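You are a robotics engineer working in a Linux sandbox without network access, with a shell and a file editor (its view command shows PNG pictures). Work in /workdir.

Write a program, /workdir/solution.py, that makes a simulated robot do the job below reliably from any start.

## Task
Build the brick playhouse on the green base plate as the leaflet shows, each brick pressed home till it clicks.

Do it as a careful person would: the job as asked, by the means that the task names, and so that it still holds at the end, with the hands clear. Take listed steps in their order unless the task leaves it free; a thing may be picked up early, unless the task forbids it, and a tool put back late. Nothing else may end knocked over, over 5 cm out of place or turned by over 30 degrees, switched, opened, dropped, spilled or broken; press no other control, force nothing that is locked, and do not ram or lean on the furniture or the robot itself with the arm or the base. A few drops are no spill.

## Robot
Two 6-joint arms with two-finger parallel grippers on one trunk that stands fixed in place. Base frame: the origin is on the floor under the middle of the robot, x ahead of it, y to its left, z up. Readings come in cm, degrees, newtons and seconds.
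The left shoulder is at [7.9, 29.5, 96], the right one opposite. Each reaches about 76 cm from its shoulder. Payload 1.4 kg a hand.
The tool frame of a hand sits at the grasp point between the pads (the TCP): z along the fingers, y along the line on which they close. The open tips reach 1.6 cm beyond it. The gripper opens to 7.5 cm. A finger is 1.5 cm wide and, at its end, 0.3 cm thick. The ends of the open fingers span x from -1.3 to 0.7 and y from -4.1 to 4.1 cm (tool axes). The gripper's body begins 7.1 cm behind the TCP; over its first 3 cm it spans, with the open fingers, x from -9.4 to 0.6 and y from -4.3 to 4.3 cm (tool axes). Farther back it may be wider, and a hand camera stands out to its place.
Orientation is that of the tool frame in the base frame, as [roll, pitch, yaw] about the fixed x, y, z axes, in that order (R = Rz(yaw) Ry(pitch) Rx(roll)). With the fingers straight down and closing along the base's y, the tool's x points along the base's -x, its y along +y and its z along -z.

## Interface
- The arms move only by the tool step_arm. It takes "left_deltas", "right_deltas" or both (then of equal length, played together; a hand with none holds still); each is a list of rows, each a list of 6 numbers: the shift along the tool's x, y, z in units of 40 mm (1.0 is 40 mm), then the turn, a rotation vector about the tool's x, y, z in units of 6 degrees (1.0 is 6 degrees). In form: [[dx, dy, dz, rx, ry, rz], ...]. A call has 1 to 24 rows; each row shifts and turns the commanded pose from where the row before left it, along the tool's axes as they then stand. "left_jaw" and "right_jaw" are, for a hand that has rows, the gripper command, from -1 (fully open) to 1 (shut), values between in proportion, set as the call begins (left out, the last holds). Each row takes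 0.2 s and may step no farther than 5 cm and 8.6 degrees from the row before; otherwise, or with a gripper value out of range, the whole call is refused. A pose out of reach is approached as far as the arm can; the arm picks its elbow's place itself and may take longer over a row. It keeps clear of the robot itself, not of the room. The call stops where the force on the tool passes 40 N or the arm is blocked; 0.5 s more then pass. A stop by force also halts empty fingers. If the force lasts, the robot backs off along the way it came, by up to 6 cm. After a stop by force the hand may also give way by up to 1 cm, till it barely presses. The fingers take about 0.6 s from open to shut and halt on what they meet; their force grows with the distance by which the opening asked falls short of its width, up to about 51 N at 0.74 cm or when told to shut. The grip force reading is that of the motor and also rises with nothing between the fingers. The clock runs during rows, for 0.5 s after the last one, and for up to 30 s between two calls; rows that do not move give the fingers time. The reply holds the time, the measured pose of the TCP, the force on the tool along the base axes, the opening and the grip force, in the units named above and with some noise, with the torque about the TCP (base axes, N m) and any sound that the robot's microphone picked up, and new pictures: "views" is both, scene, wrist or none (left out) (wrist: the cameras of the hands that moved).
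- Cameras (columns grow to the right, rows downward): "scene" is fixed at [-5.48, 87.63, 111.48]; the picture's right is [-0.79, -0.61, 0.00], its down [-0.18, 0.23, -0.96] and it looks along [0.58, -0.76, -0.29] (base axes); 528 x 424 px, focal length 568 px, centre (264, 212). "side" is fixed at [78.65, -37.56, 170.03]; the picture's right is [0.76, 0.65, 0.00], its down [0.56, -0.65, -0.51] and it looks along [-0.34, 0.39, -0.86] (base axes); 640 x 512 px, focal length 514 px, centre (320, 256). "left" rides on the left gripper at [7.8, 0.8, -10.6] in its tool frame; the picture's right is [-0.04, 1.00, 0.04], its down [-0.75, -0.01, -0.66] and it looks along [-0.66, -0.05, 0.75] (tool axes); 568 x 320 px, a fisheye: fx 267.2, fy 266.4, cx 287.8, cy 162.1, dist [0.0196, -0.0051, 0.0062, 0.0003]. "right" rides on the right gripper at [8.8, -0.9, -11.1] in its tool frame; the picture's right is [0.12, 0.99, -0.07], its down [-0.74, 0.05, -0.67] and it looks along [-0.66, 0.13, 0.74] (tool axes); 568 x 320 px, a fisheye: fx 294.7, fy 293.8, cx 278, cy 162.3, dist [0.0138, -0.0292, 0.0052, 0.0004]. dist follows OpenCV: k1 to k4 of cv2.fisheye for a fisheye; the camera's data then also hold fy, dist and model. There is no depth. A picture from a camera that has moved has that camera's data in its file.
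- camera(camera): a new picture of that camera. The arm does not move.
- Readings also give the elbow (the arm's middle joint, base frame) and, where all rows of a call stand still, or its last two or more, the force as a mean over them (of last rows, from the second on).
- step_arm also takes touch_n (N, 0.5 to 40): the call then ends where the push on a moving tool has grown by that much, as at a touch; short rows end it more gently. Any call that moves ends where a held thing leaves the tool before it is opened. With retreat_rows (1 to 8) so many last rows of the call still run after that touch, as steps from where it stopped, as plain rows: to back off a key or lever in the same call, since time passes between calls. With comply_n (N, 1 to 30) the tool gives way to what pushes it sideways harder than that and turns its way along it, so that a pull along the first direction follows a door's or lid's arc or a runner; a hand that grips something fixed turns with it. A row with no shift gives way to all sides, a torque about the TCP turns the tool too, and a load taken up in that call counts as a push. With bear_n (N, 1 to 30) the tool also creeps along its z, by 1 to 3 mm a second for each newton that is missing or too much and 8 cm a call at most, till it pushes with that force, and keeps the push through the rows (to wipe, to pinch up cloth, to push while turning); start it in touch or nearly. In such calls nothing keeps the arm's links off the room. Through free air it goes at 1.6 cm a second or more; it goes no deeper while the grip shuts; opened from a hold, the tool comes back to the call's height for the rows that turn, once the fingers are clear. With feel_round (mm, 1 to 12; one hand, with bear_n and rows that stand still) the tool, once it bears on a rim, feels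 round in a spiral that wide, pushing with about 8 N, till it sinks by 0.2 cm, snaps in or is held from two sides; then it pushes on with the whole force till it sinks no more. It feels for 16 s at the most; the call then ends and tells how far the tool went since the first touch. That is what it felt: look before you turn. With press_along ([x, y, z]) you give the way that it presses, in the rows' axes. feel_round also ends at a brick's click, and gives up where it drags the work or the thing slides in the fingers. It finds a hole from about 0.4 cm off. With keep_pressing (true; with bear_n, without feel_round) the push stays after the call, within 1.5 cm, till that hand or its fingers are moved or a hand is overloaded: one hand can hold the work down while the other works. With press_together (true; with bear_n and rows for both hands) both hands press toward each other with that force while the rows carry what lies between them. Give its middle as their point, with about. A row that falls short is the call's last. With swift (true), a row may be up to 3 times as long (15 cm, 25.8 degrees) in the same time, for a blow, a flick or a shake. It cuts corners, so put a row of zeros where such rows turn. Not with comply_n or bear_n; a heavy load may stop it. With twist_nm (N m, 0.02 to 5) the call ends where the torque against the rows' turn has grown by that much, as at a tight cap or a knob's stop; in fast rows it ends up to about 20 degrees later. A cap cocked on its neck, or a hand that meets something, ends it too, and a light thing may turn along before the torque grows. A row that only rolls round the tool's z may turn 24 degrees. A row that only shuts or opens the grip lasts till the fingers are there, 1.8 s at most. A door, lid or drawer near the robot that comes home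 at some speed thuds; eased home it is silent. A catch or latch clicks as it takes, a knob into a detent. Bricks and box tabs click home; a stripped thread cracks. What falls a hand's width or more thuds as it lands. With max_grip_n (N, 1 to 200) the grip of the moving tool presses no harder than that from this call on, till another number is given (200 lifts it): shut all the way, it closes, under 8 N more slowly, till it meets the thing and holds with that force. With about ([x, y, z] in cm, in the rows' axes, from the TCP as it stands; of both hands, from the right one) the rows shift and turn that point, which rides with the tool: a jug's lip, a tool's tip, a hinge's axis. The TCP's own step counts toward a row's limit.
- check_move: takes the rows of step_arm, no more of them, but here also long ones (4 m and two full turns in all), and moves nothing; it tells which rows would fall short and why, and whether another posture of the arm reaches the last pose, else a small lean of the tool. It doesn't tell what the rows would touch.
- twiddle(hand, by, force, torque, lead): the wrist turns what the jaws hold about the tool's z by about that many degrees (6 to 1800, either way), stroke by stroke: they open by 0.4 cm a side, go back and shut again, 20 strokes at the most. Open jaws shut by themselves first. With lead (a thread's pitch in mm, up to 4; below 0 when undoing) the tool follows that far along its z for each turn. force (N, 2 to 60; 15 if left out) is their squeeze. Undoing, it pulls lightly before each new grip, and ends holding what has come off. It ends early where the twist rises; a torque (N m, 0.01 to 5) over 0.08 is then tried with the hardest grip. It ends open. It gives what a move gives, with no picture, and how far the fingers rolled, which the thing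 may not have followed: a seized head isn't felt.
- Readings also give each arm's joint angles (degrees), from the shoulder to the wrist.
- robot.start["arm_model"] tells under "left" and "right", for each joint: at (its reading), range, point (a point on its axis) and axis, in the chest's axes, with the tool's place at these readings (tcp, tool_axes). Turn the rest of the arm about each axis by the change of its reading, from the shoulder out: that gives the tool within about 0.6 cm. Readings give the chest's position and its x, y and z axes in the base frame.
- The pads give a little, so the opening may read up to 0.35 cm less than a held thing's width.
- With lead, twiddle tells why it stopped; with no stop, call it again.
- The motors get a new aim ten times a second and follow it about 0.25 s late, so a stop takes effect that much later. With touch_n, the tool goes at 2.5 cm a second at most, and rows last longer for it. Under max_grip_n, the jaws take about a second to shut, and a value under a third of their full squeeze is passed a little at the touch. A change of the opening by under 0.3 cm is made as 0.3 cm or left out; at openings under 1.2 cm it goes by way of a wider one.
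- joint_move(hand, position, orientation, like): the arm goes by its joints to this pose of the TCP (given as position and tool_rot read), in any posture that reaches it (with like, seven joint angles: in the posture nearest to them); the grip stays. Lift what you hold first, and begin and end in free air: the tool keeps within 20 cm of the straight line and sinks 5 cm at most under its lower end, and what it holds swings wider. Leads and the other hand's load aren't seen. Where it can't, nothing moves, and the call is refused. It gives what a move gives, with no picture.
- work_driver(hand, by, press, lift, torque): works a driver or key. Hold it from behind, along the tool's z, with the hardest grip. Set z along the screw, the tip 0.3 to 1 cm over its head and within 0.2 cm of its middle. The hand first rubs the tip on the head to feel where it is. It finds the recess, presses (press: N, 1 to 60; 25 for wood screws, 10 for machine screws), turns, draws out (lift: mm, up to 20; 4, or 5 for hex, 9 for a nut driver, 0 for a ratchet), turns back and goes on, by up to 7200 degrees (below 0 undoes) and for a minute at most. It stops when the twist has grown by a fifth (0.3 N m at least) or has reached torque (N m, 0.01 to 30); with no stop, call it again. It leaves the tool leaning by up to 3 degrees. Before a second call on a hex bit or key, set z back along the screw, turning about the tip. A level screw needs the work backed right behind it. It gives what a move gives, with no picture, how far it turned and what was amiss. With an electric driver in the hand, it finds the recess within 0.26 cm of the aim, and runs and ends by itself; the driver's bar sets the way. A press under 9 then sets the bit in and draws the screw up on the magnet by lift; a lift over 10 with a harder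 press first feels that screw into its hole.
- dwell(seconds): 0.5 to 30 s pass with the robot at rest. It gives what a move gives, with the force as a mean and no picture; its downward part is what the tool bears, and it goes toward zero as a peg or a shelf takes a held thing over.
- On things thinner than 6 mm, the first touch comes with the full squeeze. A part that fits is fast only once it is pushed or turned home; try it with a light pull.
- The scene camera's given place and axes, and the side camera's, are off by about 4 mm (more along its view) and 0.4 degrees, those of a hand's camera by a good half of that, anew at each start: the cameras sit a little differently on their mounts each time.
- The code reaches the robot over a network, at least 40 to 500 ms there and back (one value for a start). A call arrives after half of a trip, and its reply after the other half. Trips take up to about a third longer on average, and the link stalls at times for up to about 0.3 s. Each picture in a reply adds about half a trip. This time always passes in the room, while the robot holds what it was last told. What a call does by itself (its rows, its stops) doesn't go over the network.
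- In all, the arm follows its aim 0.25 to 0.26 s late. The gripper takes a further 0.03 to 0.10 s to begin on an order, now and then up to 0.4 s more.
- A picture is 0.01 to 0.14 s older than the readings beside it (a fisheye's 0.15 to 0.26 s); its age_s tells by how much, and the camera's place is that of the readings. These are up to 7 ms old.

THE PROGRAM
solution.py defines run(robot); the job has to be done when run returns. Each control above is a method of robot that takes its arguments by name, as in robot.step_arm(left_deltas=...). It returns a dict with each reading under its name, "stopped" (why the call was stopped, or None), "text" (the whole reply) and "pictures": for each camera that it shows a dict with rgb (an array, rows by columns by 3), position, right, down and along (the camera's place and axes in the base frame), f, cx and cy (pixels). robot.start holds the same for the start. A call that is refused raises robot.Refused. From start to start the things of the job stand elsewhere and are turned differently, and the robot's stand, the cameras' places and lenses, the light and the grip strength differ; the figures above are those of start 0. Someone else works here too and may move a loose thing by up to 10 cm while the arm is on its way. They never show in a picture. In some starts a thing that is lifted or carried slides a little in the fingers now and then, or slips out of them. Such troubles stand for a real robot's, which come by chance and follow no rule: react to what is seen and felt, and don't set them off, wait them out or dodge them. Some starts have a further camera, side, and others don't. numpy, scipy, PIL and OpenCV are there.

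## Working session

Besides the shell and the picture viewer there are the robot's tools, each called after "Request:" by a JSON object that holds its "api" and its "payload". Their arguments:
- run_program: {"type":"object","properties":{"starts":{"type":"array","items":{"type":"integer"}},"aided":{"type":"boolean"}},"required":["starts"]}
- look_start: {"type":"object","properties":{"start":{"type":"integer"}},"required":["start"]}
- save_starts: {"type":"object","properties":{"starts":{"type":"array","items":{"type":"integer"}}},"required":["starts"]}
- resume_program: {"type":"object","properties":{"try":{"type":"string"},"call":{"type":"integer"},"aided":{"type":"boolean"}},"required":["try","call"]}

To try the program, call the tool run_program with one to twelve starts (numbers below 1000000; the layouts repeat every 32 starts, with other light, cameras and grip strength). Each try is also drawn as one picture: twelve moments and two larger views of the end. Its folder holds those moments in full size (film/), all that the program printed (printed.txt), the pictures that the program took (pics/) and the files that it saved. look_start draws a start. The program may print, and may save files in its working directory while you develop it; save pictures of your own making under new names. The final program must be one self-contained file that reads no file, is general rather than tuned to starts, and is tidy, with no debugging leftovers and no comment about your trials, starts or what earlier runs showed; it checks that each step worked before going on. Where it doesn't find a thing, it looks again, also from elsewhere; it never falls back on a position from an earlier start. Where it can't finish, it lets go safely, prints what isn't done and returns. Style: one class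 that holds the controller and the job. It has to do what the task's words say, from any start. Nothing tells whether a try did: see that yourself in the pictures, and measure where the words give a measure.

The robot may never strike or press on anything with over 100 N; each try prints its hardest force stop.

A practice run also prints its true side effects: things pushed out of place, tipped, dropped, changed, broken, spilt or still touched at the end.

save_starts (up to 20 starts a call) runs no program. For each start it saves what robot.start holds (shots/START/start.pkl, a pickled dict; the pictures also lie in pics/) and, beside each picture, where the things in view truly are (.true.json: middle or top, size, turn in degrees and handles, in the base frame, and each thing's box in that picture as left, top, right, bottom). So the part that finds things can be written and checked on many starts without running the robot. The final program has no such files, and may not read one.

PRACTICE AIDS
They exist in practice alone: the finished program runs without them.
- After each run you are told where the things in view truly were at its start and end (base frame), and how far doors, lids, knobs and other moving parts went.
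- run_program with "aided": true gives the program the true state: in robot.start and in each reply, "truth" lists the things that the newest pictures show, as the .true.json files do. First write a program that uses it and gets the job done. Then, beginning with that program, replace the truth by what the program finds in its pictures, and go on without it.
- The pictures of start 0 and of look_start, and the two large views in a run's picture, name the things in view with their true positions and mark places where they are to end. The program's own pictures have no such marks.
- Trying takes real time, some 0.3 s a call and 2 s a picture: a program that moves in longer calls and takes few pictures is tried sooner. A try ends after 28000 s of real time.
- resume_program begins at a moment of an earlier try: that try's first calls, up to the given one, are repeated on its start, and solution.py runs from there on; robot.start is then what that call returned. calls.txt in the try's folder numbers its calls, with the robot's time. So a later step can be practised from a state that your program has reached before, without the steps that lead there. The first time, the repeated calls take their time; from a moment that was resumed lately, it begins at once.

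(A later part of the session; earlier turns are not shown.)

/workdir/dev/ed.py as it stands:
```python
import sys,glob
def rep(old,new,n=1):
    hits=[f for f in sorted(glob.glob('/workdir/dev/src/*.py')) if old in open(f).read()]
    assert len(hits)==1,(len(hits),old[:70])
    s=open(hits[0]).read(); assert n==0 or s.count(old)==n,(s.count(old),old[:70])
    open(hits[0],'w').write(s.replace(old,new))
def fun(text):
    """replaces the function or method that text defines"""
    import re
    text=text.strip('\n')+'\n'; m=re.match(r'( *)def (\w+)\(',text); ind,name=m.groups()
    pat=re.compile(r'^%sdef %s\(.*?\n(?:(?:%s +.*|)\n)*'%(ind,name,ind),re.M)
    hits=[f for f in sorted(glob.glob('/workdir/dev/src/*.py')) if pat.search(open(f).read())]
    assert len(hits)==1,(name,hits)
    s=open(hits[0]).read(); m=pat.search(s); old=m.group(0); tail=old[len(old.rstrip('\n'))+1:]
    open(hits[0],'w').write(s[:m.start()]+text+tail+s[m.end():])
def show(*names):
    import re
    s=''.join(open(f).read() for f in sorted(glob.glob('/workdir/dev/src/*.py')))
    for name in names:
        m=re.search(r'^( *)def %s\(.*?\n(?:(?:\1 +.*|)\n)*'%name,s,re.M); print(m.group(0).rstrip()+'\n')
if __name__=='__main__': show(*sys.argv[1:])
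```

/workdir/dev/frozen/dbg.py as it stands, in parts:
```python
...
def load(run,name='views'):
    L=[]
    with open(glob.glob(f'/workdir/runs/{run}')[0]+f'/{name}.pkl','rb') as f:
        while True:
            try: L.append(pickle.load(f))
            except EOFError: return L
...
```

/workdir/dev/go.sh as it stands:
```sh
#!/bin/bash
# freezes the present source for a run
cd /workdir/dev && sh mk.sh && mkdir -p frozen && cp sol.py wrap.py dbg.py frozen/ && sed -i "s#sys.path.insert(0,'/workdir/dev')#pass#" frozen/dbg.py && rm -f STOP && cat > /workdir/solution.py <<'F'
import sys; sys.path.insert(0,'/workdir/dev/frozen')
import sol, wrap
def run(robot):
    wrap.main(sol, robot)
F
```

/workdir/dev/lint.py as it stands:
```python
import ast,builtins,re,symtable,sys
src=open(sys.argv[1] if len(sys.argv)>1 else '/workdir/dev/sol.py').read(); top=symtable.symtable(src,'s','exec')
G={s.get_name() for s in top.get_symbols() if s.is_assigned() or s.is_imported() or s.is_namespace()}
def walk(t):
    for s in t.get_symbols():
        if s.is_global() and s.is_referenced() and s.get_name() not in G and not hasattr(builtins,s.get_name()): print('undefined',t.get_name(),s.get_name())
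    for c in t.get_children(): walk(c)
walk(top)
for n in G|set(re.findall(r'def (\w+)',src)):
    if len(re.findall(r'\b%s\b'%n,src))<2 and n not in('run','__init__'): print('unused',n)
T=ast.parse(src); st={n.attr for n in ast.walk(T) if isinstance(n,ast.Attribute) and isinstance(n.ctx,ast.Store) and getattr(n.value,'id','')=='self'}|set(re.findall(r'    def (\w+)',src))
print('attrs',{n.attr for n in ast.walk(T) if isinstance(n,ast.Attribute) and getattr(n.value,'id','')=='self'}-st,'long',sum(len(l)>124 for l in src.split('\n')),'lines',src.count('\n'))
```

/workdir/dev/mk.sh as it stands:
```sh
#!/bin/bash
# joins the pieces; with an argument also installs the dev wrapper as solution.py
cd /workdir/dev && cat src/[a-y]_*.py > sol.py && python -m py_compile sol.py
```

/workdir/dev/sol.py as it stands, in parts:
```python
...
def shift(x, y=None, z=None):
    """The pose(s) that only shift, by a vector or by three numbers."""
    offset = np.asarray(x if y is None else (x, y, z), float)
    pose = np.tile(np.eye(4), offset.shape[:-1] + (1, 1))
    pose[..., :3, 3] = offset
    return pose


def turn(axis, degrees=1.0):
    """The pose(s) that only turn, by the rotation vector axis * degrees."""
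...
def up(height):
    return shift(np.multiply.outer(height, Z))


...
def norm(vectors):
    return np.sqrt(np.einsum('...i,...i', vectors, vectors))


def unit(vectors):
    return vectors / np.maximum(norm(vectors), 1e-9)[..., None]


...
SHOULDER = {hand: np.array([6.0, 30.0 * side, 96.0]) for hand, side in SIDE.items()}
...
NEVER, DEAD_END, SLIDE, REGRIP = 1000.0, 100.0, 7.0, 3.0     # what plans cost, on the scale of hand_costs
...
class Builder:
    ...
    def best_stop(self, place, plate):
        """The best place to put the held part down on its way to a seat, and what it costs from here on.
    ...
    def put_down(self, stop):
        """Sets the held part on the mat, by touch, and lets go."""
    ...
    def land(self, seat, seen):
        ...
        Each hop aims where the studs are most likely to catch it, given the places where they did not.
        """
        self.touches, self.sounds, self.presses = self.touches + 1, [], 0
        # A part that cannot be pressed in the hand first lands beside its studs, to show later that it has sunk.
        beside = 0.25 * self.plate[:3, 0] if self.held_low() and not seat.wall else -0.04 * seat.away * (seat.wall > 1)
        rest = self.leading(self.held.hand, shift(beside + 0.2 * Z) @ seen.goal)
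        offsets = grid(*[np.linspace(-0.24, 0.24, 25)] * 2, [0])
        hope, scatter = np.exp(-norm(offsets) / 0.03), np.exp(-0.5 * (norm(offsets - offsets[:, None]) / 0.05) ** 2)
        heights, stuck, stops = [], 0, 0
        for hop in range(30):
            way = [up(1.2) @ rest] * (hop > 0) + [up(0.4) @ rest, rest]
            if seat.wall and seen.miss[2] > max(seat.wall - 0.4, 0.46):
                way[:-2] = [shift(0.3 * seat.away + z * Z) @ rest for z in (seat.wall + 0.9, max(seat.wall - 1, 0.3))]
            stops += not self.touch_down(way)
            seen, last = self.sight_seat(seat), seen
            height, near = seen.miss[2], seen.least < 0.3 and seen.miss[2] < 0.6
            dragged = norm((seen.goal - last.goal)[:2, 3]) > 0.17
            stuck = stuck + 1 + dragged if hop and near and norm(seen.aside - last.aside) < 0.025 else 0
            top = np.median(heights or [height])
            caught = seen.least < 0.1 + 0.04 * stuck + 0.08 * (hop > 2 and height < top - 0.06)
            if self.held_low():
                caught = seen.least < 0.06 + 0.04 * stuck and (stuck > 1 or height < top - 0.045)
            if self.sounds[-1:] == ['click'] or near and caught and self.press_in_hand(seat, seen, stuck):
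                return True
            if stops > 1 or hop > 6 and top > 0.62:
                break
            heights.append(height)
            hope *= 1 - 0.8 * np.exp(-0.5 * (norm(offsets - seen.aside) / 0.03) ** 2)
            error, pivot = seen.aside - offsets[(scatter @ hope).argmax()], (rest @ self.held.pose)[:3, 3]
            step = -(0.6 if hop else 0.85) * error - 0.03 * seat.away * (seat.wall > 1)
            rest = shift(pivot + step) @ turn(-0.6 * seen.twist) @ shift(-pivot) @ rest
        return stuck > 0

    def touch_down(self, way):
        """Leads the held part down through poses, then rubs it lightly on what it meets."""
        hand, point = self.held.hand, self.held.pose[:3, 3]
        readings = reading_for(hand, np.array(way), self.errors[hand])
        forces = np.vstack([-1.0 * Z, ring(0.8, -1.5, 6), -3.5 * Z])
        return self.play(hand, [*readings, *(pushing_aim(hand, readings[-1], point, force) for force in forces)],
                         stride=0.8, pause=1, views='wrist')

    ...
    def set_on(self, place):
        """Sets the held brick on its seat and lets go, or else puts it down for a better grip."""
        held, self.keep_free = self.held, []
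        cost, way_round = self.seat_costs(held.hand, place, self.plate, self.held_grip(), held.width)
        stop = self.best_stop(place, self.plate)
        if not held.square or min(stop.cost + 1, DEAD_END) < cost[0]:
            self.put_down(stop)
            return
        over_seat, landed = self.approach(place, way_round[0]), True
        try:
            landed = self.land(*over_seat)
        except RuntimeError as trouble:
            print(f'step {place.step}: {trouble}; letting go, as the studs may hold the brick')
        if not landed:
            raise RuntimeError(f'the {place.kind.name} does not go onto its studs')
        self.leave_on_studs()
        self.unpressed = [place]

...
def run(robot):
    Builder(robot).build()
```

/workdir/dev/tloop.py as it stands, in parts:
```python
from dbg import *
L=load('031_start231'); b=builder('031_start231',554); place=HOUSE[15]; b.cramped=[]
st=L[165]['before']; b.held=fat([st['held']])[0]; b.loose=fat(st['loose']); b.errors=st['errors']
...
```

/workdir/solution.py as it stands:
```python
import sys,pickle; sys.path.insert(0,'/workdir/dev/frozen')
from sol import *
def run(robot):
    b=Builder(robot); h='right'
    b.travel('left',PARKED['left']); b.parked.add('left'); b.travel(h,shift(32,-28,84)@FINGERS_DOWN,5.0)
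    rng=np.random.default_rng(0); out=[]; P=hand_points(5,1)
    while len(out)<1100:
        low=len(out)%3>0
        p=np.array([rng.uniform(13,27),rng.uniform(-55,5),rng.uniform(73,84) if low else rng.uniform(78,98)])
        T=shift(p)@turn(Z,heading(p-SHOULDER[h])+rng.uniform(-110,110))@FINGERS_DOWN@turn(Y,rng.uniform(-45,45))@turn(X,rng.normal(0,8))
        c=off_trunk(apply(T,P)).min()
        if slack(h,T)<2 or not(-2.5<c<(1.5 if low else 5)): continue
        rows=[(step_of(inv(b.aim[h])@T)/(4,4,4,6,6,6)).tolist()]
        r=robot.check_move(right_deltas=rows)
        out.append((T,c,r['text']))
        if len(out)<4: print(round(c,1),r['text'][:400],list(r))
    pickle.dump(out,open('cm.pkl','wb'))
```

```bash
cd /workdir/dev && python - <<'EOF'
from ed import *
rep("""        stop = self.best_stop(place, self.plate)
        if not held.square or min(stop.cost + 1, DEAD_END) < cost[0]:
            self.put_down(stop)
            return
""","""        if not held.square or cost[0] > REGRIP + 1:
            stop = self.best_stop(place, self.plate)
            if not held.square or cost[0] > min(stop.cost + 1, DEAD_END):
                self.put_down(stop)
                return
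""")
EOF
sh mk.sh; cd ..; ./hops 031_start231:4 031_start231:10 031_start248:2 031_start249:3 031_start249:4 031_start249:5 031_start271:5 031_start271:15 031_start250:3 031_start280:3| sed 's/031_start//'; ./sm '031*' all | tr ' ' '\n' | grep '^3@\|^11@' | tr '\n' ' '; sed -n '/=== 9/,/=== 10/p' runs/031_start237/log.txt | cut -c1-130 | head -14
```

```text
231:4 ] === 4 blue 1x2 brick pic< 72 : -112,-44/322r1.3 -32,-33/149 20,-15/33 -20,9/55 16,-23/32 -11,28/53 25,-7/30 15,-5/28 34,-8/32 7,0/14 42,-4/-11 click
231:10 8] === 10 white window pic< 128 : -56,-80/235 -16,-1/87 22,-15/31 12,2/28 28,0/30 5,0/28 16,-2/28 0,-2/28 13,-5/28 -21,-7/28 6,13/28 -1,11/28 13,16/28 8,-1/28 59,-4/30 -5,13/28 -3,0/16 pop click
248:2 === 2 yellow 2x3 brick pic< 43 : 24,33/418 9,-2/34 3,4/34 0,-1/25 4,-1/18 4,-1/19 5,-1/16 5,-1/17 5,-1/17 5,-1/18 click
249:3 26|43] === 3 grey tile pic< 58 : -95,-30/247 -34,6/87r-1.8 33,-9/19 5,-11/18 -15,-2/14 -2,-8/17 14,2/18 -10,18/17 -14,4/13 4,11/17 5,-2/18 3,3/19 -2,2/7 click
249:4 ] === 4 blue 1x2 brick pic< 76 : -59,0/302 -3,-46/-33 -16,-2/-31 6,-14/-34 6,4/-47 4,1/-37r-5.5 4,1/-37r-5.3 3,0/-42 1,1/-30r-2.2 6,0/-39r-1.3 3,1/-31r-1.2 click
249:5 ] === 5 blue 1x2 brick pic< 91 : 14,-112/250 27,-34/168 19,8/26 17,-2/27 17,-10/28 1,-13/30 6,-24/30 20,19/30 15,-3/28 3,1/18 click
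271:5 ] === 5 blue 1x2 brick pic< 74 : 24,-28/252 -48,-5/170 -48,5/40 -45,19/42 -39,3/41 -31,2/44 -12,21/49 -25,12/47 -15,18/48 -37,-25/48r-1.2 -11,4/46 -8,4/47 -7,5/49 -49,15/42r-1.4 -45,-16/46 -10,-1/32 12,1/9 click
271:15 4] === 15 orange slope pic< 146 : 5,-39/244 -23,17/54 13,-10/44 10,-4/43 -1,7/45 1,8/47 7,-1/42 6,-6/42 -1,-4/32 24,-6/5 click
250:3 07|38] === 3 grey tile pic< 47 : -69,-34/254 -2,28/24 5,22/22 11,14/23 2,12/24 7,4/23 0,-1/10 click
280:3 40|50] === 3 grey tile pic< 61 : -28,8/229 20,33/22 -9,12/21 -11,5/21 0,8/20 1,0/12 click
3@176:p....Ech1 11@440:pDp....Ec#h1 3@151:pDp...Ech1 11@400:p....Eh2 3@170:pDp.......Eh1 11@448:p...Eh1 3@159:p.......Ech1 11@453:p...Ech1 3@109:p...Ech1 11@283:p.....Eh2 3@116:pDp....Ech1 11@329:p...Eh2 3@126:p.............Ech1 11@373:pDp.....Eh2 3@107:p.......EWch1 11@326:p.......Eh2 3@145:p.......Ech1 11@419:pDp....Eh2 3@104:p........Ech1 11@329:p!.c.E 3@140:pDp......EWch1 11@356:p....Eh2 3@129:p.......Ech1 11@356:pDp...Eh1 [324|89] === 9 white window t 695.3 cpu 50 min 25.0
[324|89] pick white window [36.23 19.43 77.22] lean 0 sc 0.88
[331|90]   grip left sc 0.92 slant 0 miss [ 0.21 -0.11  0.13] {'right': 0.05, 'left': -0.3}
[334|91]   held sc 0.75 [-0.04  0.    0.1  -0.01  0.71 -0.  ] gap 3.1
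[334|91]   put down [34.01  1.49 75.96] lean 0 tip 0
   !! stopped stopped in row 15 (left hand): the held thing left the tool; the commanded pose is now the measured one 
step 5: the left arm was stopped: stopped in row 15 (left hand): the held thing left the tool; the commanded pose is now the measu
[343|93] pick white window [49.39  1.32 77.17] lean 0 sc 0.90
[353|94]   grip left sc 0.91 slant 12 miss [ 0.04 -0.06 -0.08] {'right': 0.05, 'left': -0.3}
[356|95]   held sc 0.86 [-0.21 -0.01  0.09  0.    0.14 -0.  ] gap 3.1
[356|95]   put down [34.14  2.98 76.01] lean 0 tip 0
[358|96]   held sc 0.75 [-0.07  0.02  0.21  0.02  2.91 -0.01] gap 3.1
[362|96] pick white window [34.14  2.98 77.93] lean 0 sc 0.80
[372|97]   grip right sc 0.87 slant 0 miss [ 0.   -0.04 -0.1 ] {'right': 0.05, 'left': -0.3}
```

```bash
cd /workdir/dev && cat > thop.py <<'EOF'
from dbg import *
import os
def hops(pat):
    out=[]
    for d in sorted(glob.glob('/workdir/runs/'+pat)):
        r=os.path.basename(d); C={c['n']:c for c in load(r,'calls')}; cur=[]; seatno=0
        for l in open(d+'/log.txt'):
            m=re.match(r'\[(\d+)\|\d+\] +seat \[(.*?)\] aside \[(.*?)\]',l)
            if '===' in l: seatno=int(l.split()[2])
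            if m:
                c=C[int(m[1])]
                if len(c['aims'])>=9 and c['k'].get('stride')==.8:
                    T=c['reading']; ax=unit(T[:3,1]*(1,1,0)); a=np.array(m[3].split(),float)@np.array([np.cross(ax,-Z),ax])
                    rad=unit((T[:3,3]-SHOULDER[c['hand']])*(1,1,0)); B=np.array([rad,np.cross(Z,rad)])
                    tip=lambda T:B@(T@up(1.6))[:3,3]
                    cur.append(Record(cmd=tip(c['aims'][-1]),got=tip(T),aside=B@a,z=float(m[2].split()[2])))
            if 'engaged' in l: out.append(Record(run=r,seat=seatno,h=cur)); cur=[]
    return out
if __name__=='__main__':
    S=sum((hops(p) for p in sys.argv[1:]),[])
    n=np.array([len(s.h) for s in S if s.seat not in(3,11)]); print('hazard',[(k,int((n>=k).sum()),round((n==k).sum()/max((n>=k).sum(),1),2).item()) for k in range(1,12)],'mean',n.mean(),'max',n.max())
    print('by seat',[(k,round(float(np.mean([len(s.h) for s in S if s.seat==k])),1)) for k in range(18)])
    for name,sel in (('first',lambda k:k==0),('later',lambda k:k>0)):
        D=np.array([[b.cmd-a.cmd,b.got-a.got,b.aside-a.aside,a.aside,b.aside] for s in S for k,(a,b) in enumerate(zip(s.h,s.h[1:])) if sel(k) and a.z<.6 and b.z<.6 and norm(a.aside)>.06])
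        for j,ax in enumerate(('rad','tan')):
            x=D[:,0,j]; o=[]
            for y in (D[:,1,j],D[:,2,j]):
                p=np.polyfit(x,y,1); o.append('gain %.2f off %.2f res %.3f'%(p[0],p[1],np.std(y-np.polyval(p,x))))
            print(name,ax,len(D),'| reading',o[0],'| aside',o[1],'| aside-reading sd %.3f'%np.std(D[:,2,j]-D[:,1,j]),'rms before %.2f after %.2f'%(D[:,3,j].std(),D[:,4,j].std()),'mean %.2f'%D[:,4,j].mean())
    for s in S:
        if len(s.h)>9: print(s.run[-3:],s.seat,' '.join('(%d,%d>%d,%d>%d,%d)'%(*(100*(h.cmd-s.h[0].cmd)),*(100*(h.got-s.h[0].got)),*(100*h.aside)) for h in s.h[:11]))
EOF
python thop.py '030*' '031*'
```

```text
hazard [(1, 363, 0.55), (2, 162, 0.47), (3, 86, 0.47), (4, 46, 0.33), (5, 31, 0.52), (6, 15, 0.2), (7, 12, 0.42), (8, 7, 0.29), (9, 5, 0.4), (10, 3, 0.0), (11, 3, 0.33)] mean 2.0606060606060606 max 24
by seat [(0, 2.2), (1, 1.7), (2, 2.2), (3, 3.4), (4, 3.3), (5, 3.1), (6, 1.3), (7, 1.5), (8, 1.4), (9, 1.6), (10, 2.3), (11, 2.4), (12, 2.3), (13, 1.7), (14, 1.6), (15, 2.1), (16, 2.1), (17, 2.7)]
first rad 182 | reading gain 1.12 off 0.01 res 0.099 | aside gain 0.76 off 0.02 res 0.125 | aside-reading sd 0.111 rms before 0.16 after 0.10 mean 0.02
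first tan 182 | reading gain 0.19 off -0.01 res 0.043 | aside gain 0.83 off -0.01 res 0.137 | aside-reading sd 0.116 rms before 0.17 after 0.10 mean 0.02
later rad 241 | reading gain 1.39 off 0.01 res 0.109 | aside gain 0.72 off 0.00 res 0.136 | aside-reading sd 0.119 rms before 0.15 after 0.12 mean 0.03
later tan 241 | reading gain -0.29 off -0.01 res 0.033 | aside gain -0.57 off -0.02 res 0.118 | aside-reading sd 0.097 rms before 0.13 after 0.09 mean 0.03
211 4 (0,0>0,0>2,-25) (17,0>21,5>35,0) (-6,5>-6,4>24,-5) (-14,0>-34,6>0,4) (-20,1>-14,5>18,0) (-27,0>-18,5>23,0) (-47,6>-64,3>-4,-11) (-41,5>-43,6>25,-2) (-48,0>-38,7>43,-5) (-68,-1>-56,7>33,7) (-100,8>-117,4>-5,-11)
231 10 (0,0>0,0>-24,-9) (16,2>10,2>-11,4) (23,0>16,1>-4,1) (26,0>22,1>0,-1) (30,5>42,0>18,-11) (7,-5>5,6>-2,14) (13,-8>14,5>3,10) (1,-27>-10,11>-8,18) (24,-15>11,2>-8,0) (25,-22>16,5>7,11) (30,-21>30,2>2,0)
249 3 (0,0>0,0>5,33) (12,-2>1,-7>-7,9) (24,4>12,-13>-8,-12) (18,-2>1,-7>-8,1) (19,-7>15,-5>7,11) (28,4>32,-13>12,-16) (16,5>11,-10>-2,-14) (14,8>22,-7>11,0) (6,8>11,-7>0,5) (3,1>10,-6>3,1) (6,7>15,-9>0,-2)
271 5 (0,0>0,0>39,27) (-39,-13>-44,-4>29,38) (-71,-15>-79,-13>32,21) (-92,-23>-103,-16>26,16) (-110,-31>-135,-17>0,24) (-118,-35>-132,-22>16,22) (-135,-40>-162,-25>4,22) (-151,-35>-147,-34>44,-4) (-165,-43>-181,-31>7,8) (-178,-38>-202,-35>5,7) (-180,-43>-201,-35>36,35)
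```

```bash
cd /workdir/dev && python - <<'EOF'
from ed import *
rep("""        heights, stuck, stops = [], 0, 0
""","""        heights, stuck, stops, lift = [], 0, 0, []
""")
rep("""            way = [up(1.2) @ rest] * (hop > 0) + [up(0.4) @ rest, rest]
""","""            way = [up(1.1) @ rest] * (hop > 0) + [up(0.4) @ rest, rest]
""")
rep("stops += not self.touch_down(way)","stops += not self.touch_down(lift + way)")
rep("""            rest = shift(pivot + step) @ turn(-0.6 * seen.twist) @ shift(-pivot) @ rest
""","""            lift, rest = [up(1.1) @ rest], shift(pivot + step) @ turn(-0.6 * seen.twist) @ shift(-pivot) @ rest
""")
EOF
sh mk.sh && python lint.py; python ed.py land | head -24; cd .. && sh dev/go.sh
```

```text
attrs set() long 8 lines 2064
    def land(self, seat, seen):
        """Sets the held brick on its studs, by sight and in small hops. Tells whether it has come down on them.

        Each hop aims where the studs are most likely to catch it, given the places where they did not.
        """
        self.touches, self.sounds, self.presses = self.touches + 1, [], 0
        # A part that cannot be pressed in the hand first lands beside its studs, to show later that it has sunk.
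        beside = 0.25 * self.plate[:3, 0] if self.held_low() and not seat.wall else -0.04 * seat.away * (seat.wall > 1)
        rest = self.leading(self.held.hand, shift(beside + 0.2 * Z) @ seen.goal)
        offsets = grid(*[np.linspace(-0.24, 0.24, 25)] * 2, [0])
        hope, scatter = np.exp(-norm(offsets) / 0.03), np.exp(-0.5 * (norm(offsets - offsets[:, None]) / 0.05) ** 2)
        heights, stuck, stops, lift = [], 0, 0, []
        for hop in range(30):
            way = [up(1.1) @ rest] * (hop > 0) + [up(0.4) @ rest, rest]
            if seat.wall and seen.miss[2] > max(seat.wall - 0.4, 0.46):
                way[:-2] = [shift(0.3 * seat.away + z * Z) @ rest for z in (seat.wall + 0.9, max(seat.wall - 1, 0.3))]
            stops += not self.touch_down(lift + way)
            seen, last = self.sight_seat(seat), seen
            height, near = seen.miss[2], seen.least < 0.3 and seen.miss[2] < 0.6
            dragged = norm((seen.goal - last.goal)[:2, 3]) > 0.17
            stuck = stuck + 1 + dragged if hop and near and norm(seen.aside - last.aside) < 0.025 else 0
            top = np.median(heights or [height])
            caught = seen.least < 0.1 + 0.04 * stuck + 0.08 * (hop > 2 and height < top - 0.06)
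            if self.held_low():
```

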